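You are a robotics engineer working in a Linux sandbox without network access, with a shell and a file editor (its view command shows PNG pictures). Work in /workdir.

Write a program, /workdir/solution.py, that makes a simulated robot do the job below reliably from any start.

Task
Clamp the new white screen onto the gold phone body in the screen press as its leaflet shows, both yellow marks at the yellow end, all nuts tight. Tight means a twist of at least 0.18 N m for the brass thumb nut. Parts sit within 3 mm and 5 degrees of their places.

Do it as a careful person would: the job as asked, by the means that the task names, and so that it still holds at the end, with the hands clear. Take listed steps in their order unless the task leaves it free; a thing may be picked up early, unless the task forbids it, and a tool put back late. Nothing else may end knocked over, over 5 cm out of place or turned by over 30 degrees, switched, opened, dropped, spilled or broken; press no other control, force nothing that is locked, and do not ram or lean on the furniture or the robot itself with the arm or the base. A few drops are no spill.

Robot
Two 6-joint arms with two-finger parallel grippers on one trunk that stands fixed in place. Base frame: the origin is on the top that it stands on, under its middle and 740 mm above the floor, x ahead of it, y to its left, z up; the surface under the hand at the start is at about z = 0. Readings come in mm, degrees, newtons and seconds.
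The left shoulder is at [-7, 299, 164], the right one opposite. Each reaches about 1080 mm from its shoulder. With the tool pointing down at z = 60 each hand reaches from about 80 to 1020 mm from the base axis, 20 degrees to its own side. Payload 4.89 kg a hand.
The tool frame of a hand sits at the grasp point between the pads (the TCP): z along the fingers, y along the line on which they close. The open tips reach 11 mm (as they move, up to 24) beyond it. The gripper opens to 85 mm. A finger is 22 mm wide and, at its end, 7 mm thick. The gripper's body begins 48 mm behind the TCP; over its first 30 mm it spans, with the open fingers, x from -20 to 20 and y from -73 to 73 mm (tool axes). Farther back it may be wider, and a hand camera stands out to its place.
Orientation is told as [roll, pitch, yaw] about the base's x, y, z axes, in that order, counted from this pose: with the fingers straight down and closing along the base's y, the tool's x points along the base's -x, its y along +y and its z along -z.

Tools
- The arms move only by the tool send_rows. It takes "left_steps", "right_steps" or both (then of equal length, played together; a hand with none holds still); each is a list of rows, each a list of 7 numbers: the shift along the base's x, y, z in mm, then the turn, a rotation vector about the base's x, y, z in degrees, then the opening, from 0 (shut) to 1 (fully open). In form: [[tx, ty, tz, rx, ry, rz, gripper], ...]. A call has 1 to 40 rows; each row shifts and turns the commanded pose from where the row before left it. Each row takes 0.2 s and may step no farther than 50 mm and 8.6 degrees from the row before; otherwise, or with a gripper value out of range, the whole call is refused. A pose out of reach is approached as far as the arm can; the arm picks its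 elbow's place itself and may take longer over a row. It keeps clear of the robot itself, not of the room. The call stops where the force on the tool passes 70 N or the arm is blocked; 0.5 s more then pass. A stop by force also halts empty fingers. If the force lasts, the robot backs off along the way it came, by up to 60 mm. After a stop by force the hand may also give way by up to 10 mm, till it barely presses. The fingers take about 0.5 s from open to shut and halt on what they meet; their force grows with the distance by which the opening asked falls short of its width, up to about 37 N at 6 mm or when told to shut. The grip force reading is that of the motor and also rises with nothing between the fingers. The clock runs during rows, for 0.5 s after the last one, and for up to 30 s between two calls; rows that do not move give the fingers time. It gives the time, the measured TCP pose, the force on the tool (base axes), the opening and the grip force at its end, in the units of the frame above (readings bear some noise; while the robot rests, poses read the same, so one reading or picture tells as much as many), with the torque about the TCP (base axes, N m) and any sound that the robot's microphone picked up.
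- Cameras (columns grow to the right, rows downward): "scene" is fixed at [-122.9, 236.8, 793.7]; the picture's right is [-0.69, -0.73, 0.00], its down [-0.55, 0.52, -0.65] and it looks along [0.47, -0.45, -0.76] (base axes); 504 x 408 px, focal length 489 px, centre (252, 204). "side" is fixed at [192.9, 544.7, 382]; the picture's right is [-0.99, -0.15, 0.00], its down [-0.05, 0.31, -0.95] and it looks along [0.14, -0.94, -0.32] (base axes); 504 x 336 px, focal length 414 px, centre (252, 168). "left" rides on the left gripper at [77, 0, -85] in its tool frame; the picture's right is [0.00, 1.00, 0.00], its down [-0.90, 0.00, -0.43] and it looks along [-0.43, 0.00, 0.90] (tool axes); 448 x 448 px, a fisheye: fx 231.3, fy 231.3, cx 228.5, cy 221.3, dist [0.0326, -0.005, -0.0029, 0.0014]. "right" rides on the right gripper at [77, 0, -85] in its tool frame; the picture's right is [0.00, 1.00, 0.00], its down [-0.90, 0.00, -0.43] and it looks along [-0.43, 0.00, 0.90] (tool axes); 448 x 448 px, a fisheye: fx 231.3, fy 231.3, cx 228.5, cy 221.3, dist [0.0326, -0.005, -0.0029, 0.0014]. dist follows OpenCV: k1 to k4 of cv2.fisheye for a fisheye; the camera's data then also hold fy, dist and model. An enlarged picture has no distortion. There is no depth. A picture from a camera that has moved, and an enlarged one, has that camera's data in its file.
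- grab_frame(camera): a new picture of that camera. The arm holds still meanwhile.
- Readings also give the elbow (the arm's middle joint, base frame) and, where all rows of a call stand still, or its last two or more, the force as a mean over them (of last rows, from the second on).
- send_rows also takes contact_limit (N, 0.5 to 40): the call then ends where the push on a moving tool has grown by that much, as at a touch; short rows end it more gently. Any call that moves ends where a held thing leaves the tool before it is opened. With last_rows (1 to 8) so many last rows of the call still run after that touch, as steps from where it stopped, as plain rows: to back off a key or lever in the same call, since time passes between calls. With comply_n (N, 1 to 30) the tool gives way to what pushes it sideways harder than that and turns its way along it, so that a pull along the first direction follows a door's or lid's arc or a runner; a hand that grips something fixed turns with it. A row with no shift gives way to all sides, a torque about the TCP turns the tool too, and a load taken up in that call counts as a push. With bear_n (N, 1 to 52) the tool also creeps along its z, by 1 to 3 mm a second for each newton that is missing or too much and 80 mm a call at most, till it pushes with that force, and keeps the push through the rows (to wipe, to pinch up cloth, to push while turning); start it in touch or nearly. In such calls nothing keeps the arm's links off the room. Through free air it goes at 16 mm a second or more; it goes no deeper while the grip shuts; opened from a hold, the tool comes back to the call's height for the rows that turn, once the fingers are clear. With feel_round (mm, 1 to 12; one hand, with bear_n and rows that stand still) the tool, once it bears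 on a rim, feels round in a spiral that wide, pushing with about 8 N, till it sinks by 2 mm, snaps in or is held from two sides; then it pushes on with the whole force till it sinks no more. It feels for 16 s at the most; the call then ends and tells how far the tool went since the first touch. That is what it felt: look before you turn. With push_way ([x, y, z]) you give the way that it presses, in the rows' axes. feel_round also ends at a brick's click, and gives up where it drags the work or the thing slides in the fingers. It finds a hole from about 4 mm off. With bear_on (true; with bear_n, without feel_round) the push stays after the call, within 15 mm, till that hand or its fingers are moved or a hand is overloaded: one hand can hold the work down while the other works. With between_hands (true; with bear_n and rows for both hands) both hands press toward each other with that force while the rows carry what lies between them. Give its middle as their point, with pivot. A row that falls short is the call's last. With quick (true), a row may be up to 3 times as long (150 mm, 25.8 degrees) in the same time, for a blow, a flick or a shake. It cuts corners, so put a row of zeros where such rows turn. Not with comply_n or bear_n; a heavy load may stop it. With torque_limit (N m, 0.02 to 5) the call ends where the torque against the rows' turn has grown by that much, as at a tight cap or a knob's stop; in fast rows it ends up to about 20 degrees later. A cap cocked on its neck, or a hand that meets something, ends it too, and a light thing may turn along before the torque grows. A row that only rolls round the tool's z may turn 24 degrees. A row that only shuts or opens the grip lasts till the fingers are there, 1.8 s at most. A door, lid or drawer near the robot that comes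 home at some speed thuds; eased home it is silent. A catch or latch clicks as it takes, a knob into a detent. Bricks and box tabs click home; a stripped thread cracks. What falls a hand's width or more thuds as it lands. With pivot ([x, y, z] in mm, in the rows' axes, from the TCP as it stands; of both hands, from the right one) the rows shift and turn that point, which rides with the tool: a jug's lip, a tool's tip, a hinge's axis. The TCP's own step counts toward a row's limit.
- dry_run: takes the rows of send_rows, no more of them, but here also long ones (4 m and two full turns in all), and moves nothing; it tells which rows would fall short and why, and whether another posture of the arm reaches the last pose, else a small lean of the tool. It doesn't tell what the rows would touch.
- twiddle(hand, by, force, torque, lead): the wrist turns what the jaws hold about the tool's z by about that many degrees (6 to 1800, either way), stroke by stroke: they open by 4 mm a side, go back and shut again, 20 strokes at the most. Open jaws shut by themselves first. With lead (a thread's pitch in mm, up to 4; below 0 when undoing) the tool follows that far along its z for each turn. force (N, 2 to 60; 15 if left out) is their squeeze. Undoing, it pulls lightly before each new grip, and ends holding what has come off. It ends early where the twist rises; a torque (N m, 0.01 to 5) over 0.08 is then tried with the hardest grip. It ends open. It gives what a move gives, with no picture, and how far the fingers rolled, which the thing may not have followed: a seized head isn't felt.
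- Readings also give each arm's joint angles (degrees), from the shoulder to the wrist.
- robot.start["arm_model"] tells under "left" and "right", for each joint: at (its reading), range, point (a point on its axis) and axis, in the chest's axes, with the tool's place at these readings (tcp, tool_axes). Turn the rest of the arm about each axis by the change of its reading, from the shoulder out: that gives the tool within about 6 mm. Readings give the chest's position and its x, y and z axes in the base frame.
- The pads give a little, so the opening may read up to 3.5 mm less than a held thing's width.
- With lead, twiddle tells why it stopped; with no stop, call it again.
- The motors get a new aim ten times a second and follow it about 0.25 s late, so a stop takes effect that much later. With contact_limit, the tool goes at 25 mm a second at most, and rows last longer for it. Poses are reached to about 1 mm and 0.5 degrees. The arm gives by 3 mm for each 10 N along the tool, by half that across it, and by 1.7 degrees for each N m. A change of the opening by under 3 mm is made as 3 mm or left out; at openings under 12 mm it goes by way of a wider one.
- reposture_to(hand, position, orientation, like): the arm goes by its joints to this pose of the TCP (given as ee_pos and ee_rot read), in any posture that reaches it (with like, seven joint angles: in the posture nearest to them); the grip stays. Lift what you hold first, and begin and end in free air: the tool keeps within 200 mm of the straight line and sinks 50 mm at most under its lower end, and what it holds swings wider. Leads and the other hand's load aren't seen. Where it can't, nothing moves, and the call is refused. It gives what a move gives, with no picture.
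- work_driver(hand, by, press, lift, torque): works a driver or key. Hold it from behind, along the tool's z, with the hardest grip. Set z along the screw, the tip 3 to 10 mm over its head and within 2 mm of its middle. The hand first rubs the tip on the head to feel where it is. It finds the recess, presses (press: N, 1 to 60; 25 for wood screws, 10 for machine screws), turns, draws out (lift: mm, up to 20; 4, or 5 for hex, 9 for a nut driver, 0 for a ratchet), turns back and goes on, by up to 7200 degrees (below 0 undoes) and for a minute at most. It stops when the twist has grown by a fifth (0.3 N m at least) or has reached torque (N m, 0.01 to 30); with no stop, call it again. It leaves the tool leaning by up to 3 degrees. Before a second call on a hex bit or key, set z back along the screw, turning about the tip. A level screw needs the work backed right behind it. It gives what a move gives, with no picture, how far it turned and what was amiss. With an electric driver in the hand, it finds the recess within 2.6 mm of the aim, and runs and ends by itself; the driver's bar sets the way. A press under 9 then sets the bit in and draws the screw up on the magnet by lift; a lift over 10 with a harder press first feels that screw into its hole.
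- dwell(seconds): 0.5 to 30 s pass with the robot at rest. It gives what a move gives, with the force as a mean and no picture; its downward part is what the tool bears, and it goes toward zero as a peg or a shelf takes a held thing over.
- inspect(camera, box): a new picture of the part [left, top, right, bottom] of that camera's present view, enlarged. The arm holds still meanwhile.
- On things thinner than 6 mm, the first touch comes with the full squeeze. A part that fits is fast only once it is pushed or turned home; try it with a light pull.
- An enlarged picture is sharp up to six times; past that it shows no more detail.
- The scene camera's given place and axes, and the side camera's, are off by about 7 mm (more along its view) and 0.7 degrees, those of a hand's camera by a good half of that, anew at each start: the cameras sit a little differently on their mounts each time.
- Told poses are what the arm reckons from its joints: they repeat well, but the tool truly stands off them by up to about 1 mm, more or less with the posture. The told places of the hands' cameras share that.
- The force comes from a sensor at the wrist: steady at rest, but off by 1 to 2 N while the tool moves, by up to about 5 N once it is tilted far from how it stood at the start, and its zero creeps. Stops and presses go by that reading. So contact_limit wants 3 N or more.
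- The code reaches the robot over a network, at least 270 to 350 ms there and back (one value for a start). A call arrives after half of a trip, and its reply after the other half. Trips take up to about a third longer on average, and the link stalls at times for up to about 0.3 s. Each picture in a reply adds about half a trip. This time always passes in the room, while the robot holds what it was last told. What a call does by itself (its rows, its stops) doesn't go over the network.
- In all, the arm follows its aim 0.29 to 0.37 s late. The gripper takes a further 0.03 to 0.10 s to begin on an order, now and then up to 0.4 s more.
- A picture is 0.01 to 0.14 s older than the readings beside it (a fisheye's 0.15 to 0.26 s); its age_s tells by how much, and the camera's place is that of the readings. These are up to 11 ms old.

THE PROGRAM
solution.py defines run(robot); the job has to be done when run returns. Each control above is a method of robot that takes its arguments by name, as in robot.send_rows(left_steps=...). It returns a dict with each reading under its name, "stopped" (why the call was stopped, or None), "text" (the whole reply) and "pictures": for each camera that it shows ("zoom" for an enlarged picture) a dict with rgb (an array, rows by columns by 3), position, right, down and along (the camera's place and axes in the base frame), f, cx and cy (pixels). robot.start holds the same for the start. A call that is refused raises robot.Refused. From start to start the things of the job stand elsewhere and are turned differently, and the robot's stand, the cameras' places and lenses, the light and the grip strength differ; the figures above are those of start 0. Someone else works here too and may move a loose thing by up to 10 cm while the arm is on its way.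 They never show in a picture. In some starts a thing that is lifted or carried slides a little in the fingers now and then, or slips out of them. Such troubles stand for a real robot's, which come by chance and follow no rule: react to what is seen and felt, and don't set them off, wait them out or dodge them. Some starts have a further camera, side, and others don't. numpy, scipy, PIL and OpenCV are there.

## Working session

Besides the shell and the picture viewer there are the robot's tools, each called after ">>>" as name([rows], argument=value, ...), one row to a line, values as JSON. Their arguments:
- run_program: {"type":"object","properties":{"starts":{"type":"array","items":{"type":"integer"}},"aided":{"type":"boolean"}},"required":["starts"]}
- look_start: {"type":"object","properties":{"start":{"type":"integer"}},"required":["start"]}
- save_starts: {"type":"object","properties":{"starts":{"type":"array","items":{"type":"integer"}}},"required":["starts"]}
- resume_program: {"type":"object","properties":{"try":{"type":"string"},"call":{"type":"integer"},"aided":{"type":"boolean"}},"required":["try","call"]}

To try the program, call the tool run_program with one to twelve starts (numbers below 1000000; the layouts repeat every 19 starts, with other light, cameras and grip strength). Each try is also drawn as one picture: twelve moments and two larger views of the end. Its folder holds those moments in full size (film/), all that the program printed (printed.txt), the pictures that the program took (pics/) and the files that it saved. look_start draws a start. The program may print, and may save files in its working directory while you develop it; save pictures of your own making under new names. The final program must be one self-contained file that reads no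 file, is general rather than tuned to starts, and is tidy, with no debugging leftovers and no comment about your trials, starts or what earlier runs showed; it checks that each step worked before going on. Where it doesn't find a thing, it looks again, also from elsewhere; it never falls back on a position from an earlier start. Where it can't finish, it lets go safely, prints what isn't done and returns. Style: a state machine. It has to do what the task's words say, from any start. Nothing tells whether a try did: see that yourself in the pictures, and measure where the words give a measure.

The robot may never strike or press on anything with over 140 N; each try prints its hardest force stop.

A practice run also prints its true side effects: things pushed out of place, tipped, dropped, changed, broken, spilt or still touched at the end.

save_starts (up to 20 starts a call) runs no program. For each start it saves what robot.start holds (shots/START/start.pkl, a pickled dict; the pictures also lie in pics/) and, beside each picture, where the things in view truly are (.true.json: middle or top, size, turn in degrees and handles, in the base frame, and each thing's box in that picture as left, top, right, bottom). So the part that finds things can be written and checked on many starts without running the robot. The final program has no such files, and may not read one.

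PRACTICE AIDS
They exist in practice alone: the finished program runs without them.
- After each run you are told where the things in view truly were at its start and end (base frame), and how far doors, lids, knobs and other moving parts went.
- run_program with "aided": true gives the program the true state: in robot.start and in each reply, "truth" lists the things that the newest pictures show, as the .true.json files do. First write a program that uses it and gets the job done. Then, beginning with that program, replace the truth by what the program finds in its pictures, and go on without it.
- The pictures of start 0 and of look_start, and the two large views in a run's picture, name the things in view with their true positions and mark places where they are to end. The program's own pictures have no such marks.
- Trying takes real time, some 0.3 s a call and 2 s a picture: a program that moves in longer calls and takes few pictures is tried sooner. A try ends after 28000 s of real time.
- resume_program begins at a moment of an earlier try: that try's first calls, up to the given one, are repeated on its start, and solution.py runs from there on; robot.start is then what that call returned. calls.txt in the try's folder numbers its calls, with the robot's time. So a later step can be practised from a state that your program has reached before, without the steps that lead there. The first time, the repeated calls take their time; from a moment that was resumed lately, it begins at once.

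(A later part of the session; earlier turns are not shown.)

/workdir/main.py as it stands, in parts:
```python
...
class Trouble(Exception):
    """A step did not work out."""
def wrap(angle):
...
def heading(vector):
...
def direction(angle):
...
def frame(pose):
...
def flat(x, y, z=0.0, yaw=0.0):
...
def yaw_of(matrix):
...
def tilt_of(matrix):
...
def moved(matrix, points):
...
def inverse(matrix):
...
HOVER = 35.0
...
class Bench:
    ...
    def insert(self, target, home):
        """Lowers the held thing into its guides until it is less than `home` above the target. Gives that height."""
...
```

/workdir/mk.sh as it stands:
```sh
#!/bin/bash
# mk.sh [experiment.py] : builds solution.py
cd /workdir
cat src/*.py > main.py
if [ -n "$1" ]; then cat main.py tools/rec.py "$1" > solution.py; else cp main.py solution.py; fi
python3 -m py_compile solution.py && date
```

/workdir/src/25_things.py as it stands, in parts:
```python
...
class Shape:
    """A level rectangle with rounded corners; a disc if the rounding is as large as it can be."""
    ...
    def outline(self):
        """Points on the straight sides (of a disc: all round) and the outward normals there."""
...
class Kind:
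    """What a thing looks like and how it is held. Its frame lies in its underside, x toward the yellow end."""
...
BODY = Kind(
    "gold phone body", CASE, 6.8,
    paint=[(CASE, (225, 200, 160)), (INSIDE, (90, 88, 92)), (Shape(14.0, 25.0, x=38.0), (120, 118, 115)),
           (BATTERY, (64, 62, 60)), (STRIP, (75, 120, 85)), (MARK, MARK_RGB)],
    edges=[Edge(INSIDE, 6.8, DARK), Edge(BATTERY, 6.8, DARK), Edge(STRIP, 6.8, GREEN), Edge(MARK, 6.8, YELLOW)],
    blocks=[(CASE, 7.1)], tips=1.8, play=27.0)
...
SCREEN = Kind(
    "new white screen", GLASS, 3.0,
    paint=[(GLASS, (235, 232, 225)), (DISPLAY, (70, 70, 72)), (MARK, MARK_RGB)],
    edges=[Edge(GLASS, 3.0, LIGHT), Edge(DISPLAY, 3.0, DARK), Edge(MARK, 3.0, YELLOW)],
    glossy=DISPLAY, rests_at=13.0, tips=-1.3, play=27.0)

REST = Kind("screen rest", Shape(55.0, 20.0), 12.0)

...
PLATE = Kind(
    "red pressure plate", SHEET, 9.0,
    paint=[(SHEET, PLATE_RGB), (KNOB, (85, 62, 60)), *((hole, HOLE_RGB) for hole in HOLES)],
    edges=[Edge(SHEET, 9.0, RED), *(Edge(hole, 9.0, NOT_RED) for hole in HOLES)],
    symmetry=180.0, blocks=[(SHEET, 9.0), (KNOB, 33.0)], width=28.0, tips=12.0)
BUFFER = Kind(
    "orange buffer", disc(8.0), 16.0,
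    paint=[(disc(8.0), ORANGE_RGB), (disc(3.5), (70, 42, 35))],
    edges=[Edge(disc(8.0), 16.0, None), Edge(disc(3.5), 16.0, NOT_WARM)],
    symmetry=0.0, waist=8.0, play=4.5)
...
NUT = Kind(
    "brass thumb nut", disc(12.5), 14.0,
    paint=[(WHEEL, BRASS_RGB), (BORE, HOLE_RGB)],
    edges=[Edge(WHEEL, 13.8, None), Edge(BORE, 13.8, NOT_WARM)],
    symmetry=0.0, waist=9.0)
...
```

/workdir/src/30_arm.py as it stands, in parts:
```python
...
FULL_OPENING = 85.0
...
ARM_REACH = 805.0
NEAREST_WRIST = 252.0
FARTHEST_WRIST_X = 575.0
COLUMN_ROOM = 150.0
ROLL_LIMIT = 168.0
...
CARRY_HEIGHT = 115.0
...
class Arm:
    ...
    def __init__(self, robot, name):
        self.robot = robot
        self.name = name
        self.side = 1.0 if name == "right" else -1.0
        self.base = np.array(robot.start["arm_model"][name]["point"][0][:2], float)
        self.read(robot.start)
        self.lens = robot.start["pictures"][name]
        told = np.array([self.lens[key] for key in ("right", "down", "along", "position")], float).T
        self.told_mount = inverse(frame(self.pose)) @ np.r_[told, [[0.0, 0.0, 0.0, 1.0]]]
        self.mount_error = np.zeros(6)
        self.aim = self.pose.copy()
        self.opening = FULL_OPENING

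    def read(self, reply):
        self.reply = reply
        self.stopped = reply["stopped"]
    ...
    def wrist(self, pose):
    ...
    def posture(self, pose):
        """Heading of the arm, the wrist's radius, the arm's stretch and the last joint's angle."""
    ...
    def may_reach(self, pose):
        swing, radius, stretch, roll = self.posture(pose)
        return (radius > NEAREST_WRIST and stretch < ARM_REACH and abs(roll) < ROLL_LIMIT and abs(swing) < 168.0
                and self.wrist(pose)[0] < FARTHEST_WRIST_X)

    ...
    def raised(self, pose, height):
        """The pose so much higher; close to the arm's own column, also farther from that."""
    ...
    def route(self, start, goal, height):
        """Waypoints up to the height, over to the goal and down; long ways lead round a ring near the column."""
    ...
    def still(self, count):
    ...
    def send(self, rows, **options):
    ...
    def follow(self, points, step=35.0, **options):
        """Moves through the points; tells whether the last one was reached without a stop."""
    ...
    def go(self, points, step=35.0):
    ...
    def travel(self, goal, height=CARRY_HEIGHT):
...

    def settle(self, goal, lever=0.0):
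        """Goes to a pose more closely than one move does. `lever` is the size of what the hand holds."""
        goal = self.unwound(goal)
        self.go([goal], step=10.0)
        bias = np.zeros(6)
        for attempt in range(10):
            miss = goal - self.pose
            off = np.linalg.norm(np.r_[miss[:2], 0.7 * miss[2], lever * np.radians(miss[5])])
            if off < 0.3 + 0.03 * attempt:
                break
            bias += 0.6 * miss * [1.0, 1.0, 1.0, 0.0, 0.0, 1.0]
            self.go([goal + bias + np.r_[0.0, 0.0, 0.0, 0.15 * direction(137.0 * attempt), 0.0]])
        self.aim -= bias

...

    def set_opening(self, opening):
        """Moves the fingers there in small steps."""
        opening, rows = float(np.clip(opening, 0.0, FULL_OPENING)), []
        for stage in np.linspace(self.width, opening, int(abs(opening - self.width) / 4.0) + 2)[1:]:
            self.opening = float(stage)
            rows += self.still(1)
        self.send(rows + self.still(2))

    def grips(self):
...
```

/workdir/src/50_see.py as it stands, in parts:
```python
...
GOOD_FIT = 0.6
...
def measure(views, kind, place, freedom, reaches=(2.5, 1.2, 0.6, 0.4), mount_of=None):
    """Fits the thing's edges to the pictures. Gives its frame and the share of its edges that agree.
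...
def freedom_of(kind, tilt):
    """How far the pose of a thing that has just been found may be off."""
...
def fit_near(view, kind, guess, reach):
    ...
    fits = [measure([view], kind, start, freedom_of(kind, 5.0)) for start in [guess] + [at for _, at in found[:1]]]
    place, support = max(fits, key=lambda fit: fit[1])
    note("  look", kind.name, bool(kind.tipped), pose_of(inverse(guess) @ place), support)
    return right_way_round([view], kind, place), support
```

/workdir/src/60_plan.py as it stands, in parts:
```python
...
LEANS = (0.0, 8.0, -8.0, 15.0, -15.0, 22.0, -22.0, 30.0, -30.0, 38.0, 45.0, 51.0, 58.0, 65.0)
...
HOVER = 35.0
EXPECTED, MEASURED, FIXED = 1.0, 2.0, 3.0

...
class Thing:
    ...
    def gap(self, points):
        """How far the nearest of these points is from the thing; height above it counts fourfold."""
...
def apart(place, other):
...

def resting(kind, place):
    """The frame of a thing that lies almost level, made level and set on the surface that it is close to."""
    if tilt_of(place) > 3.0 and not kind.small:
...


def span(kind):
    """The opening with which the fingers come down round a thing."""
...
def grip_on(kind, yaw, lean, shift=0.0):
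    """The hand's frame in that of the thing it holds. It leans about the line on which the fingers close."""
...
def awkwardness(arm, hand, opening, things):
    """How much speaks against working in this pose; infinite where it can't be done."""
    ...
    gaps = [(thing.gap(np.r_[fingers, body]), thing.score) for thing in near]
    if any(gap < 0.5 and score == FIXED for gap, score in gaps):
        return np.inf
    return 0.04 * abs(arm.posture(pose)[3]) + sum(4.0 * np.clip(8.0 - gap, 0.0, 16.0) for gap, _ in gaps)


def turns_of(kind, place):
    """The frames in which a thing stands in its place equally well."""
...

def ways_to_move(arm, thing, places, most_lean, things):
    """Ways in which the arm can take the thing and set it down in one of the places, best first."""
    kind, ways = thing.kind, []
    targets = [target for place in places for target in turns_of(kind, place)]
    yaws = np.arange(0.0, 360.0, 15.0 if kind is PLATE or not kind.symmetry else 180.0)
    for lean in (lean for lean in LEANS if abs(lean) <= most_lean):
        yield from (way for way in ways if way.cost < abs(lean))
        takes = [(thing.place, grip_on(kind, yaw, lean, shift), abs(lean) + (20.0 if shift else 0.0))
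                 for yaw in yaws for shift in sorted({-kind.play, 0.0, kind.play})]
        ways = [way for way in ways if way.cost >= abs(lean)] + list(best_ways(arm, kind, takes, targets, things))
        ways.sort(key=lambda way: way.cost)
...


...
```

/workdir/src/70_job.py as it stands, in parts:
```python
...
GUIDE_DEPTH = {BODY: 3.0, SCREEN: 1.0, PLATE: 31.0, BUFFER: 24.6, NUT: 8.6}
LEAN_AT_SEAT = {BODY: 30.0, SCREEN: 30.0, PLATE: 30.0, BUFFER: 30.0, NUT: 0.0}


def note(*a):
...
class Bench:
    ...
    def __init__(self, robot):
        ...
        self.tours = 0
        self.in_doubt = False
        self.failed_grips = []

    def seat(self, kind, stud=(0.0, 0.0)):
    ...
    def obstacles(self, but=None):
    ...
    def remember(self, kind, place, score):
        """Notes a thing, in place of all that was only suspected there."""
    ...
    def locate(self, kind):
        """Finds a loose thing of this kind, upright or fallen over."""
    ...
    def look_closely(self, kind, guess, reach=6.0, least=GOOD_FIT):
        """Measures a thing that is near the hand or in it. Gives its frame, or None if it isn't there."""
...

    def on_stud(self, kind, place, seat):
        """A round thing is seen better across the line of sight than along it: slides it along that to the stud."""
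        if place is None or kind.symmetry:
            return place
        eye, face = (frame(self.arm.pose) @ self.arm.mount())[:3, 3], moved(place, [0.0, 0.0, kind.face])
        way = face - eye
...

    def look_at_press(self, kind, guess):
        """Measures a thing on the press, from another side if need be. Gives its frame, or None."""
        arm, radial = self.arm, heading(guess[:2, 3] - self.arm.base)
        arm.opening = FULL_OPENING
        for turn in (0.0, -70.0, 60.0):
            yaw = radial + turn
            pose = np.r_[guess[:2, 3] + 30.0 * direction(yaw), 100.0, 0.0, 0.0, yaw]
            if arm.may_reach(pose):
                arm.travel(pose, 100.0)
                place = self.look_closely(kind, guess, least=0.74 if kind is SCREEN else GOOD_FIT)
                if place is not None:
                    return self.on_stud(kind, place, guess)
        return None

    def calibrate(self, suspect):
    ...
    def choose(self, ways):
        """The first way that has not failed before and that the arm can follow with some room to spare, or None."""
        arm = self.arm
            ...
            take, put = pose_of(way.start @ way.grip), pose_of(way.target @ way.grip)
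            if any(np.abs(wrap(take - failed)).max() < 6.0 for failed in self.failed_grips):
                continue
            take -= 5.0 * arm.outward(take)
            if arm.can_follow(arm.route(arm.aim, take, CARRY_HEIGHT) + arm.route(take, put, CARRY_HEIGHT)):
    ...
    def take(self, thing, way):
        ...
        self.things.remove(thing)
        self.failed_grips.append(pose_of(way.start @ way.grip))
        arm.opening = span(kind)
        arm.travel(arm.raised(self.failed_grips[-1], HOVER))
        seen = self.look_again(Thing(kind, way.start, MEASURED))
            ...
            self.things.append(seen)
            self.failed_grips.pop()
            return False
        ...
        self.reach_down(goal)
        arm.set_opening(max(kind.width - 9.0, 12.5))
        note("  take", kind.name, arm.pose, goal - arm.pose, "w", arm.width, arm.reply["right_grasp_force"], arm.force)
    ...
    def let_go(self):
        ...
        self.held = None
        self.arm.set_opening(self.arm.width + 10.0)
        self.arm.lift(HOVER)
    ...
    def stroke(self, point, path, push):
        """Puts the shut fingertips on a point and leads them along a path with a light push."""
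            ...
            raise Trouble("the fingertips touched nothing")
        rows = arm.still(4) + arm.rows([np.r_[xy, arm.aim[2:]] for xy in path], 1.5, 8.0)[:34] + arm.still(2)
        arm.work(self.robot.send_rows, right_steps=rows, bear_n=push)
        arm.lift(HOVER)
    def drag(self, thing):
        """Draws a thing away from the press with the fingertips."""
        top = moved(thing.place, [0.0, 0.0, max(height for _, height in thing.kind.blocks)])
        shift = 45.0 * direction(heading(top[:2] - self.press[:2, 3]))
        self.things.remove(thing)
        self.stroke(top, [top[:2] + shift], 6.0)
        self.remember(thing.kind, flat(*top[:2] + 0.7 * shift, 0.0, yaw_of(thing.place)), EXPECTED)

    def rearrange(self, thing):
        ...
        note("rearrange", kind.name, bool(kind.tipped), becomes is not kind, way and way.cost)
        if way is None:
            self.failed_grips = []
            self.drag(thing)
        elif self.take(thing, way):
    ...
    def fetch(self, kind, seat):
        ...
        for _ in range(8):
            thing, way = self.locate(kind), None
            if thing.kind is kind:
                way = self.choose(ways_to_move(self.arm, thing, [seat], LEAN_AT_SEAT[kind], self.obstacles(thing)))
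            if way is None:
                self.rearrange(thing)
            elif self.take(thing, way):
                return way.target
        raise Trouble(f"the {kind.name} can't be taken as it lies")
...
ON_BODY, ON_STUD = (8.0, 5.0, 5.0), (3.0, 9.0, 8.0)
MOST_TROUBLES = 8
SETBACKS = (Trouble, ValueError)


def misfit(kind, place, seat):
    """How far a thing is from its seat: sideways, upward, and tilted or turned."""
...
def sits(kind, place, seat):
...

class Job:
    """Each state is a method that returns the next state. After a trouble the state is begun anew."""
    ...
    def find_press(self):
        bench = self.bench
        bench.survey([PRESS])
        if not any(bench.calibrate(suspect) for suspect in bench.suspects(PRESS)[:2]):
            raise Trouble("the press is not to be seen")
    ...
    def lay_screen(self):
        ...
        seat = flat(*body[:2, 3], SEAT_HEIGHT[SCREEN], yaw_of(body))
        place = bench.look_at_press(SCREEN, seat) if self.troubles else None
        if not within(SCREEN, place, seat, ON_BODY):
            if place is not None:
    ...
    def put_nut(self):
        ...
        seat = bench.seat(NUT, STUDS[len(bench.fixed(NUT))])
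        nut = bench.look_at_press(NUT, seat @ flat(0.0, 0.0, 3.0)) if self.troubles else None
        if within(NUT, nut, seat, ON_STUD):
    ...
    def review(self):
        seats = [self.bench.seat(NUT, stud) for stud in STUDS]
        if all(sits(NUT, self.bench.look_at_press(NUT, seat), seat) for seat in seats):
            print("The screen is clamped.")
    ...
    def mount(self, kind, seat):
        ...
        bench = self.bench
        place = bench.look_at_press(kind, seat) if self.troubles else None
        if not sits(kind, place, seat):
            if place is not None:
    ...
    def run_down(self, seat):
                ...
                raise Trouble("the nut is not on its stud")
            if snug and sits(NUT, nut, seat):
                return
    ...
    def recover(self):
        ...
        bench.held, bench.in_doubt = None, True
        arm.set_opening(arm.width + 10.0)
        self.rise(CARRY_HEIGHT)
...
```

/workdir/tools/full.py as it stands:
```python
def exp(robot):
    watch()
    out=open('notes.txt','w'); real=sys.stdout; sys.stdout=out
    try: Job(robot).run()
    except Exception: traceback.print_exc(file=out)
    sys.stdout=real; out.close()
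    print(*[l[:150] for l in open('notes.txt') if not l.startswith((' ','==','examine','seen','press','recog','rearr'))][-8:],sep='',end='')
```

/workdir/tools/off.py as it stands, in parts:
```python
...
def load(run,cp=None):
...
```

```bash
cd /workdir && cp -r src /tmp/src_026 && python3 - <<'EOF'
import re
def sub(path, old, new, count=1):
    s=open(path).read(); assert old in s, (path, old); open(path,'w').write(s.replace(old,new,count))

# things
sub('src/25_things.py','''REST = Kind("screen rest", Shape(55.0, 20.0), 12.0)''',
'''FOOT = Shape(55.0, 20.0)
REST = Kind("screen rest", FOOT, 13.0, blocks=[(FOOT, 3.0), *((Shape(5.0, 17.0, x=x), 13.0) for x in (-40.0, 40.0))])''')

# arm
sub('src/30_arm.py','''NEAREST_WRIST = 252.0
''','''NEAREST_WRIST = 252.0
NEAREST_CAMERA = 128.0
''')
sub('src/30_arm.py','''        return (radius > NEAREST_WRIST and stretch < ARM_REACH and abs(roll) < ROLL_LIMIT and abs(swing) < 168.0
                and self.wrist(pose)[0] < FARTHEST_WRIST_X)''',
'''        camera = (frame(pose) @ self.told_mount)[:2, 3]
        return (radius > NEAREST_WRIST and stretch < ARM_REACH and abs(roll) < ROLL_LIMIT and abs(swing) < 168.0
                and np.linalg.norm(camera - self.base) > NEAREST_CAMERA and self.wrist(pose)[0] < FARTHEST_WRIST_X)''')
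sub('src/30_arm.py','''        self.opening = FULL_OPENING

    def read''','''        self.opening = FULL_OPENING
        self.failed_grips = []

    def read''')
sub('src/30_arm.py','''    def set_opening(self, opening):
        """Moves the fingers there in small steps."""
        opening, rows = float(np.clip(opening, 0.0, FULL_OPENING)), []
        for stage in np.linspace(self.width, opening, int(abs(opening - self.width) / 4.0) + 2)[1:]:
            self.opening = float(stage)
            rows += self.still(1)
        self.send(rows + self.still(2))
''','''    def move_fingers(self, *openings):
        rows = []
        for opening in openings:
            self.opening = min(opening, FULL_OPENING)
            rows += self.still(1)
        self.send(rows + self.still(2))

    def shut_on(self, width):
        self.move_fingers(width + 5.5, width + 1.5, max(width - 9.0, 11.0))

    def release(self):
        self.move_fingers(self.width + 3.3, self.width + 6.7, self.width + 10.0)
''')

# see
sub('src/50_see.py','''    place, support = max(fits, key=lambda fit: fit[1])
''','''    fits.append(measure([view], kind, guess, freedom_of(kind, 5.0), (1.2, 0.6, 0.4)))
    place, support = max(fits, key=lambda fit: fit[1])
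''')

# plan
sub('src/60_plan.py','''    if any(gap < 0.5 and score == FIXED for gap, score in gaps):
        return np.inf
    return 0.04 * abs(arm.posture(pose)[3]) + sum(4.0 * np.clip(8.0 - gap, 0.0, 16.0) for gap, _ in gaps)
''','''    if any(gap < (0.5 if score == FIXED else -1.5) and score > CERTAIN for gap, score in gaps):
        return np.inf
    crowding = sum(np.clip(8.0 - gap, 0.0, 16.0) for gap, _ in gaps)
    failures = sum(alike(pose, failed) for failed in arm.failed_grips)
    return 0.04 * abs(arm.posture(pose)[3]) + 4.0 * crowding + 25.0 * failures
''')
sub('src/60_plan.py','''EXPECTED, MEASURED, FIXED = 1.0, 2.0, 3.0''','''CERTAIN, EXPECTED, MEASURED, FIXED = 0.8, 1.0, 2.0, 3.0''')
sub('src/60_plan.py','''def resting(kind, place):''','''def alike(pose, other):
    return np.linalg.norm(pose[:3] - other[:3]) < 15.0 and all(np.abs(wrap(pose - other))[3:] < (20.0, 20.0, 40.0))


def resting(kind, place):''')
sub('src/60_plan.py','''def ways_to_move(arm, thing, places, most_lean, things):
    """Ways in which the arm can take the thing and set it down in one of the places, best first."""
    kind, ways = thing.kind, []
    targets = [target for place in places for target in turns_of(kind, place)]
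    yaws = np.arange(0.0, 360.0, 15.0 if kind is PLATE or not kind.symmetry else 180.0)
    for lean in (lean for lean in LEANS if abs(lean) <= most_lean):
        yield from (way for way in ways if way.cost < abs(lean))
        takes = [(thing.place, grip_on(kind, yaw, lean, shift), abs(lean) + (20.0 if shift else 0.0))
                 for yaw in yaws for shift in sorted({-kind.play, 0.0, kind.play})]
''','''def grips_on(kind, lean):
    """The grips with that lean, each with what speaks against it."""
    yaws = np.arange(0.0, 360.0, 15.0 if kind is PLATE or not kind.symmetry else 180.0)
    return [(grip_on(kind, yaw, lean, shift), abs(lean) + (20.0 if shift else 0.0))
            for yaw in yaws for shift in sorted({-kind.play, 0.0, kind.play})]


def ways_to_move(arm, thing, places, most_lean, things):
    """Ways in which the arm can take the thing and set it down in one of the places, best first."""
    kind, ways = thing.kind, []
    targets = [target for place in places for target in turns_of(kind, place)]
    for lean in (lean for lean in LEANS if abs(lean) <= most_lean):
        yield from (way for way in ways if way.cost < abs(lean))
        takes = [(thing.place, *grip) for grip in grips_on(kind, lean)]
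''')
s=open('src/60_plan.py').read()
s+='''

def way_to_drag(arm, thing, things):
    """The shift that frees a thing best for the fingers and pushes nothing else aside, or None."""
    kind, rated = thing.kind, []
    rim = moved(thing.place, [(*point, 0.5) for point in kind.shape.outline()[0]])
    near = [other for other in things if apart(other.place, thing.place) < other.kind.radius + kind.radius + 100.0]
    needed = [min(other.gap(rim) - 0.5, 3.0) for other in near]
    for angle in range(0, 360, 30):
        for length in range(8, 97, 8):
            shift = np.r_[length * direction(angle), 0.0]
            if any(other.gap(rim + shift) < gap for other, gap in zip(near, needed)):
                break
            place = flat(*shift) @ thing.place
            cost = min(extra + awkwardness(arm, place @ grip, span(kind), near) for grip, extra in grips_on(kind, 0.0))
            rated.append((cost + 0.5 * length, shift[:2]))
    cost, shift = min(rated, key=lambda entry: entry[0], default=(np.inf, None))
    return shift if cost < np.inf else None
'''
open('src/60_plan.py','w').write(s)

J='src/70_job.py'
sub(J,'''LEAN_AT_SEAT = {BODY: 30.0, SCREEN: 30.0, PLATE: 30.0, BUFFER: 30.0, NUT: 0.0}
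''','''LEAN_AT_SEAT = {BODY: 45.0, SCREEN: 45.0, PLATE: 45.0, BUFFER: 30.0, NUT: 0.0}
SEATED = {BODY: (2.2, 1.3, 1.8), PLATE: (2.2, 1.3, 1.8), BUFFER: (3.0, 5.0, 8.0), NUT: (2.2, 2.2, 5.0)}


def misfit(kind, place, seat):
    """How far a thing is from its seat: sideways, upward, and tilted or turned."""
    off = inverse(seat) @ place
    turn = abs((yaw_of(off) + kind.symmetry / 2.0) % kind.symmetry - kind.symmetry / 2.0) if kind.symmetry else 0.0
    return apart(off, np.eye(4)), off[2, 3], max(tilt_of(off), turn)


def within(kind, place, seat, limits):
    return place is not None and bool(np.all(np.less(misfit(kind, place, seat), limits)))
''')
s=open(J).read()
a=s.index('def misfit(kind, place, seat):', s.index('SETBACKS')); b=s.index('class Job:')
s=s[:a]+s[b:]
open(J,'w').write(s)
sub(J,'''        self.in_doubt = False
        self.failed_grips = []
''','''        self.in_doubt = False
''')
sub(J,'''    def on_stud(self, kind, place, seat):
        """A round thing is seen better across the line of sight than along it: slides it along that to the stud."""
        if place is None or kind.symmetry:
            return place
''','''    def on_stud(self, kind, place, seat):
        """A nut is seen better across the line of sight than along it: slides it along that to the stud."""
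        if place is None or kind is not NUT:
            return place
''')
sub(J,'''    def look_at_press(self, kind, guess):
        """Measures a thing on the press, from another side if need be. Gives its frame, or None."""
        arm, radial = self.arm, heading(guess[:2, 3] - self.arm.base)
        arm.opening = FULL_OPENING
        for turn in (0.0, -70.0, 60.0):
            yaw = radial + turn
            pose = np.r_[guess[:2, 3] + 30.0 * direction(yaw), 100.0, 0.0, 0.0, yaw]
            if arm.may_reach(pose):
                arm.travel(pose, 100.0)
                place = self.look_closely(kind, guess, least=0.74 if kind is SCREEN else GOOD_FIT)
                if place is not None:
                    return self.on_stud(kind, place, guess)
        return None
''','''    def look_at_press(self, kind, seat, limits):
        """Measures a thing at its seat; from other sides too if it isn't within limits. Gives its frame, or None."""
        arm, radial, found = self.arm, heading(seat[:2, 3] - self.arm.base), None
        arm.opening = FULL_OPENING
        for turn in (0.0, -70.0, 60.0):
            yaw = radial + turn
            pose = np.r_[seat[:2, 3] + 30.0 * direction(yaw), 100.0, 0.0, 0.0, yaw]
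            if arm.may_reach(pose) and not within(kind, found, seat, limits):
                arm.travel(pose, 100.0)
                place = self.look_closely(kind, seat, least=0.74 if kind is SCREEN else GOOD_FIT)
                found = found if place is None else self.on_stud(kind, place, seat)
        return found
''')
sub(J,'''        """The first way that has not failed before and that the arm can follow with some room to spare, or None."""''',
'''        """The first way that the arm can follow with some room to spare, or None."""''')
sub(J,'''            if any(np.abs(wrap(take - failed)).max() < 6.0 for failed in self.failed_grips):
                continue
''','')
s=open(J).read()
s=s.replace('self.failed_grips.append','arm.failed_grips.append').replace('self.failed_grips[-1]','arm.failed_grips[-1]').replace('self.failed_grips.pop','arm.failed_grips.pop')
open(J,'w').write(s)
sub(J,'arm.set_opening(max(kind.width - 9.0, 12.5))','arm.shut_on(kind.width)')
sub(J,'self.arm.set_opening(self.arm.width + 10.0)','self.arm.release()')
sub(J,'        arm.set_opening(arm.width + 10.0)','        arm.release()')
sub(J,'''        rows = arm.still(4) + arm.rows([np.r_[xy, arm.aim[2:]] for xy in path], 1.5, 8.0)[:34] + arm.still(2)
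''','''        step = max(1.5, np.linalg.norm(path[-1] - arm.aim[:2]) / 32.0)
        rows = arm.still(4) + arm.rows([np.r_[xy, arm.aim[2:]] for xy in path], step, 8.0)[:34] + arm.still(2)
''')
sub(J,'''        """Draws a thing away from the press with the fingertips."""
        top = moved(thing.place, [0.0, 0.0, max(height for _, height in thing.kind.blocks)])
        shift = 45.0 * direction(heading(top[:2] - self.press[:2, 3]))
        self.things.remove(thing)
        self.stroke(top, [top[:2] + shift], 6.0)
        self.remember(thing.kind, flat(*top[:2] + 0.7 * shift, 0.0, yaw_of(thing.place)), EXPECTED)
''','''        """Draws a thing with the fingertips to where there is room to take it."""
        self.arm.failed_grips = []
        shift = way_to_drag(self.arm, thing, self.obstacles(thing))
        self.things.remove(thing)
        note("drag", shift)
        if shift is None:
            raise Trouble(f"the {thing.kind.name} lies where the fingers have no room")
        top = moved(thing.place, [0.0, 0.0, max(height for _, height in thing.kind.blocks)])
        self.stroke(top, [top[:2] + 1.1 * shift], 6.0)
        self.remember(thing.kind, flat(*top[:2] + shift, 0.0, yaw_of(thing.place)), EXPECTED)
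''')
sub(J,'''        if way is None:
            self.failed_grips = []
            self.drag(thing)''','''        if way is None:
            self.drag(thing)''')
sub(J,'''            thing, way = self.locate(kind), None
            if thing.kind is kind:
''','''            thing, way = self.locate(kind), None
            failures = sum(apart(frame(grip), thing.place) < 45.0 for grip in self.arm.failed_grips)
            if failures >= 3 and thing.place[2, 3] < 3.0:
                self.drag(thing)
                continue
            if thing.kind is kind:
''')
sub(J,'MOST_TROUBLES = 8','MOST_TROUBLES = 12')
sub(J,'''        place = bench.look_at_press(SCREEN, seat) if self.troubles else None''','''        place = bench.look_at_press(SCREEN, seat, ON_BODY) if self.troubles else None''')
sub(J,'''            place = bench.look_at_press(SCREEN, seat)
        for limits''','''            place = bench.look_at_press(SCREEN, seat, ON_BODY)
        for limits''')
sub(J,'''            place = bench.look_at_press(SCREEN, seat)
            if within''','''            place = bench.look_at_press(SCREEN, seat, limits)
            if within''')
sub(J,'''bench.look_at_press(NUT, seat @ flat(0.0, 0.0, 3.0)) if''','''bench.look_at_press(NUT, seat @ flat(0.0, 0.0, 3.0), ON_STUD) if''')
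sub(J,'''        if all(sits(NUT, self.bench.look_at_press(NUT, seat), seat) for seat in seats):''','''        if all(within(NUT, self.bench.look_at_press(NUT, seat, SEATED[NUT]), seat, SEATED[NUT]) for seat in seats):''')
sub(J,'''        bench = self.bench
        place = bench.look_at_press(kind, seat) if self.troubles else None
        if not sits(kind, place, seat):''','''        bench, limits = self.bench, SEATED[kind]
        place = bench.look_at_press(kind, seat, limits) if self.troubles else None
        if not within(kind, place, seat, limits):''')
sub(J,'''            place = bench.look_at_press(kind, seat)
            if not sits(kind, place, seat):''','''            place = bench.look_at_press(kind, seat, limits)
            if not within(kind, place, seat, limits):''')
sub(J,'if snug and sits(NUT, nut, seat):','if snug and within(NUT, nut, seat, SEATED[NUT]):')
EOF
grep -n "sits(\|set_opening\|self.failed_grips" src/*.py; ./mk.sh tools/full.py; cat tools/plan_all.py; ls runs | tail -20
```

```text
src/30_arm.py:35:        self.failed_grips = []
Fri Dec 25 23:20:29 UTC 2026
import sys; sys.path.insert(0,'/workdir/tools')
from off import *
import json,time
def truth(s):
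    T={}
    for f in glob.glob(f'/workdir/shots/{s}/pics/*.true.json'):
        d=json.load(open(f)); d=d if isinstance(d,list) else d.get('things',d)
        for t in d:
            c=t.get('centre')
            if c: T[(t['name'],round(c[0]),round(c[1]))]=t
    return list(T.values())
PR={5:(306,10),9:(306,10),8:(306,-140),6:(356,-240),14:(306,86)}
for s in map(int,sys.argv[1:]):
    st=pickle.load(open(f'/workdir/shots/{s}/start.pkl','rb')); b=Bench(FR(st)); b.arm.can_follow=lambda p:True
    b.press=flat(*PR.get(s,(356,-40))); b.remember(PRESS,b.press,FIXED)
    K={k.name:k for k in PARTS}
    for t in truth(s):
        if t['name'] in K: k=K[t['name']]; b.things.append(Thing(k,flat(*t['centre'][:2],k.rests_at,t['yaw']+(90 if k in(BODY,SCREEN) else 0)),0.9))
    out=[];t0=time.time()
    for k in PARTS:
        for i,th in enumerate(b.suspects(k)):
            seat=b.seat(k,STUDS[i] if k.small else (0,0))
            w=b.choose(ways_to_move(b.arm,th,[seat],LEAN_AT_SEAT[k],b.obstacles(th))); tag=''
            if w is None: w=b.choose(ways_to_move(b.arm,th,b.free_spots(th),65,b.obstacles(th))); tag='S'
            out.append(f"{k.name.split()[-1][:3]}{tag}:{pose_of(w.grip)[4]:.0f}/{w.cost:.0f}" if w else k.name+' NONE')
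            b.things.remove(th); b.things.append(Thing(k,seat,FIXED)) if k is not SCREEN else 0
    print(s,*out,round(time.time()-t0,1))
017_start2
018_start1
019_start3
019_start4
019_start5
019_start6
019_start7
019_start8
020_start3
021_start4
022_start4
023_start1
024_start3
025_start3
026_start3
026_start4
026_start5
026_start6
026_start7
026_start8
```

View /workdir/start0/pics/000_scene.png

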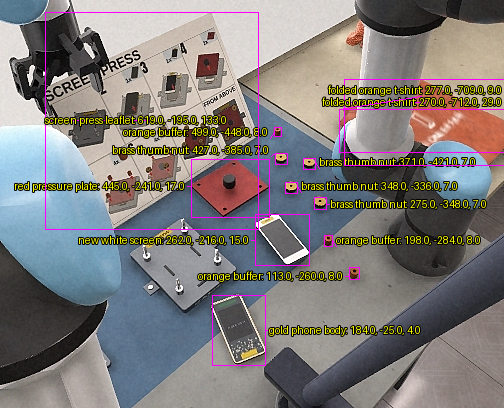

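```bash
cd /workdir && python3 - <<'EOF'
import sys; sys.path.insert(0,'/workdir/tools')
import json,glob,numpy as np
for s in range(19):
    T={}
    for f in glob.glob(f'/workdir/shots/{s}/pics/*.true.json'):
        d=json.load(open(f)); d=d if isinstance(d,list) else d.get('things',d)
        for t in d:
            c=t.get('centre')
            if c: T[(t['name'],round(c[0]),round(c[1]))]=t
    L=[t for t in T.values() if 'leaflet' in t['name']]
    far=sorted([(round(t['centre'][0]),round(t['centre'][1]),t['name'].split()[-1]) for t in T.values() if t['name'].split()[-1] in('buffer','nut','plate','screen','body')])[-2:]
    print(s,[(t['centre'],t.get('size'),t.get('yaw')) for t in L][:1],far)
EOF
python3 tools/plan_all.py $(seq 0 18)
```

```text
0 [([619.0, -195.0, 133.0], [420.0, 193.0, 265.0], -90.0)] [(445, -241, 'plate'), (499, -448, 'buffer')]
1 [([619.0, -195.0, 133.0], [420.0, 193.0, 265.0], -90.0)] [(436, -238, 'plate'), (461, -389, 'nut')]
2 [([619.0, -195.0, 133.0], [420.0, 193.0, 265.0], -90.0)] [(447, -181, 'plate'), (467, -488, 'buffer')]
3 [([619.0, -195.0, 133.0], [420.0, 193.0, 265.0], -90.0)] [(452, -398, 'nut'), (469, -335, 'nut')]
4 [([619.0, -195.0, 133.0], [420.0, 193.0, 265.0], -90.0)] [(479, -478, 'nut'), (562, -446, 'buffer')]
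5 [([569.0, -145.0, 133.0], [420.0, 193.0, 265.0], -90.0)] [(403, -286, 'buffer'), (444, -417, 'buffer')]
6 [] [(436, -674, 'buffer'), (445, -410, 'plate')]
7 [([619.0, -195.0, 133.0], [420.0, 193.0, 265.0], -90.0)] [(433, -224, 'plate'), (470, -343, 'nut')]
8 [([570.0, 265.0, 133.0], [420.0, 193.0, 265.0], -90.0)] [(391, -501, 'nut'), (394, -309, 'plate')]
9 [([569.0, -145.0, 133.0], [420.0, 193.0, 265.0], -90.0)] [(395, -175, 'plate'), (437, -352, 'nut')]
10 [([619.0, -195.0, 133.0], [420.0, 193.0, 265.0], -90.0)] [(463, -121, 'buffer'), (486, -396, 'buffer')]
11 [([619.0, -195.0, 133.0], [420.0, 193.0, 265.0], -90.0)] [(448, -332, 'nut'), (451, -220, 'plate')]
12 [([610.0, -186.0, 133.0], [420.0, 193.0, 265.0], -89.0)] [(451, -344, 'buffer'), (476, -415, 'buffer')]
13 [([619.0, -195.0, 133.0], [420.0, 193.0, 265.0], -90.0)] [(428, -275, 'nut'), (441, -171, 'plate')]
14 [([569.0, -69.0, 133.0], [420.0, 193.0, 265.0], -81.0)] [(444, -328, 'nut'), (561, -372, 'buffer')]
15 [([619.0, -195.0, 133.0], [420.0, 193.0, 265.0], -90.0)] [(458, -458, 'nut'), (488, -304, 'buffer')]
16 [([619.0, -195.0, 133.0], [420.0, 193.0, 265.0], -90.0)] [(442, -218, 'plate'), (454, -319, 'buffer')]
17 [([619.0, -195.0, 133.0], [420.0, 193.0, 265.0], -90.0)] [(451, -220, 'plate'), (456, -448, 'buffer')]
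18 [([619.0, -195.0, 133.0], [420.0, 193.0, 265.0], -90.0)] [(434, -217, 'plate'), (498, -496, 'buffer')]
0 bod:0/6 scr:0/21 pla:0/1 buf:22/30 buf:8/15 buf:0/8 buf:15/20 nutS:8/8 nut:0/0 nut:0/0 nut:0/0 2.6
1 bod:0/4 scr:8/28 pla:0/1 buf:0/8 buf:0/8 buf:30/38 buf:0/10 nut:0/1 nutS:15/16 nut:0/0 nut:0/0 2.4
2 bod:0/7 scr:8/28 pla:0/1 buf:0/8 buf:22/29 buf:0/8 buf:0/9 nut:0/0 nutS:30/30 nut:0/0 nutS:15/15 3.3
3 bod:0/6 scr:0/20 pla:0/1 buf:0/9 buf:15/20 buf:15/20 buf:0/8 nut:0/0 nut:0/0 nut:0/0 nut:0/0 2.1
4 bod:0/3 scr:8/28 pla:0/1 buf:0/8 buf:0/8 bufS:51/51 buf:0/8 nut:0/1 nutS:8/8 nut:0/0 nut:0/0 3.2
5 bod:0/7 scr:0/22 pla:0/1 buf:0/8 buf:22/32 buf:0/9 buf:8/15 nutS:8/8 nutS:22/22 nut:0/1 nutS:8/8 4.8
6 bod:-22/27 scr:30/51 pla:0/1 buf:15/20 buf:0/8 buf:0/8 buf:0/8 nutS:8/9 nut:0/0 nut:0/0 nut:0/0 2.4
7 bod:0/3 scr:0/21 pla:0/1 bufS:45/46 buf:15/20 buf:0/8 buf:0/8 nut:0/1 nutS:15/15 nut:0/0 nutS:15/16 3.1
8 bod:22/28 scr:22/42 pla:0/1 buf:0/8 buf:0/8 buf:8/21 buf:0/8 nutS:8/9 nutS:30/30 nutS:8/8 nut:0/1 4.2
9 bod:0/11 scr:0/21 pla:0/1 bufS:45/45 buf:15/20 bufS:45/45 buf:0/9 nut:0/0 nutS:8/8 nut:0/1 nut:0/0 3.3
10 bod:0/3 scr:8/28 pla:0/1 buf:22/40 buf:0/8 buf:0/9 buf:8/15 nut:0/0 nut:0/0 nut:0/0 nut:0/0 2.8
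11 bod:0/3 scr:0/20 pla:0/1 buf:0/8 buf:8/15 buf:22/30 buf:0/8 nutS:15/15 nutS:8/8 nut:0/0 nut:0/0 3.1
12 bod:0/5 scr:15/36 pla:30/31 buf:0/8 buf:0/8 buf:0/8 buf:0/8 nut:0/1 nut:0/0 nut:0/0 nut:0/0 2.6
13 bod:0/4 scr:0/20 pla:0/1 buf:0/9 buf:30/38 buf:0/8 buf:0/8 nut:0/1 nut:0/0 nut:0/0 nut:0/0 2.5
14 bod:0/30 scr:0/21 pla:8/8 buf:0/8 buf:0/8 buf:0/8 buf:15/20 nut:0/0 nut:0/1 nut:0/0 nut:0/0 2.5
15 bod:0/35 scr:0/20 pla:0/1 buf:15/20 buf:0/8 buf:-30/43 buf:-30/43 nut:0/0 nut:0/0 nut:0/0 nut:0/0 1.9
16 bod:0/4 scr:15/35 pla:0/1 buf:0/8 buf:0/8 buf:30/38 buf:-30/62 nut:0/0 nut:0/0 nut:0/0 nut:0/0 2.2
17 bod:0/3 scr:0/21 pla:0/1 buf:0/8 buf:-30/44 buf:0/8 buf:0/8 nutS:15/15 nutS:22/23 nut:0/0 nutS:8/8 3.6
18 bod:0/7 scr:8/28 pla:0/1 buf:0/9 buf:22/30 bufS:51/51 buf:0/8 nut:0/0 nut:0/0 nut:0/0 nutS:15/15 3.4
```

```bash
cd /workdir && python3 - <<'EOF'
def sub(path, old, new, count=1):
    s=open(path).read(); assert old in s, (path, old); open(path,'w').write(s.replace(old,new,count))
J='src/70_job.py'
sub(J,'''        arm.travel(arm.raised(arm.failed_grips[-1], HOVER))
''','''        arm.approach(arm.raised(arm.failed_grips[-1], HOVER))
''')
sub('src/30_arm.py','''    def settle(self, goal''','''    def approach(self, goal):
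        """Travels to a pose, ready to stop at a touch on the way down to it."""
        self.go(self.route(self.aim, goal, CARRY_HEIGHT)[:-1])
        if not self.follow([goal], 5.0, contact_limit=7.0):
            raise Trouble("the hand met something on its way down")

    def settle(self, goal''')
EOF
./mk.sh tools/full.py
```

```text
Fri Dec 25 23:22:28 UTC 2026
```

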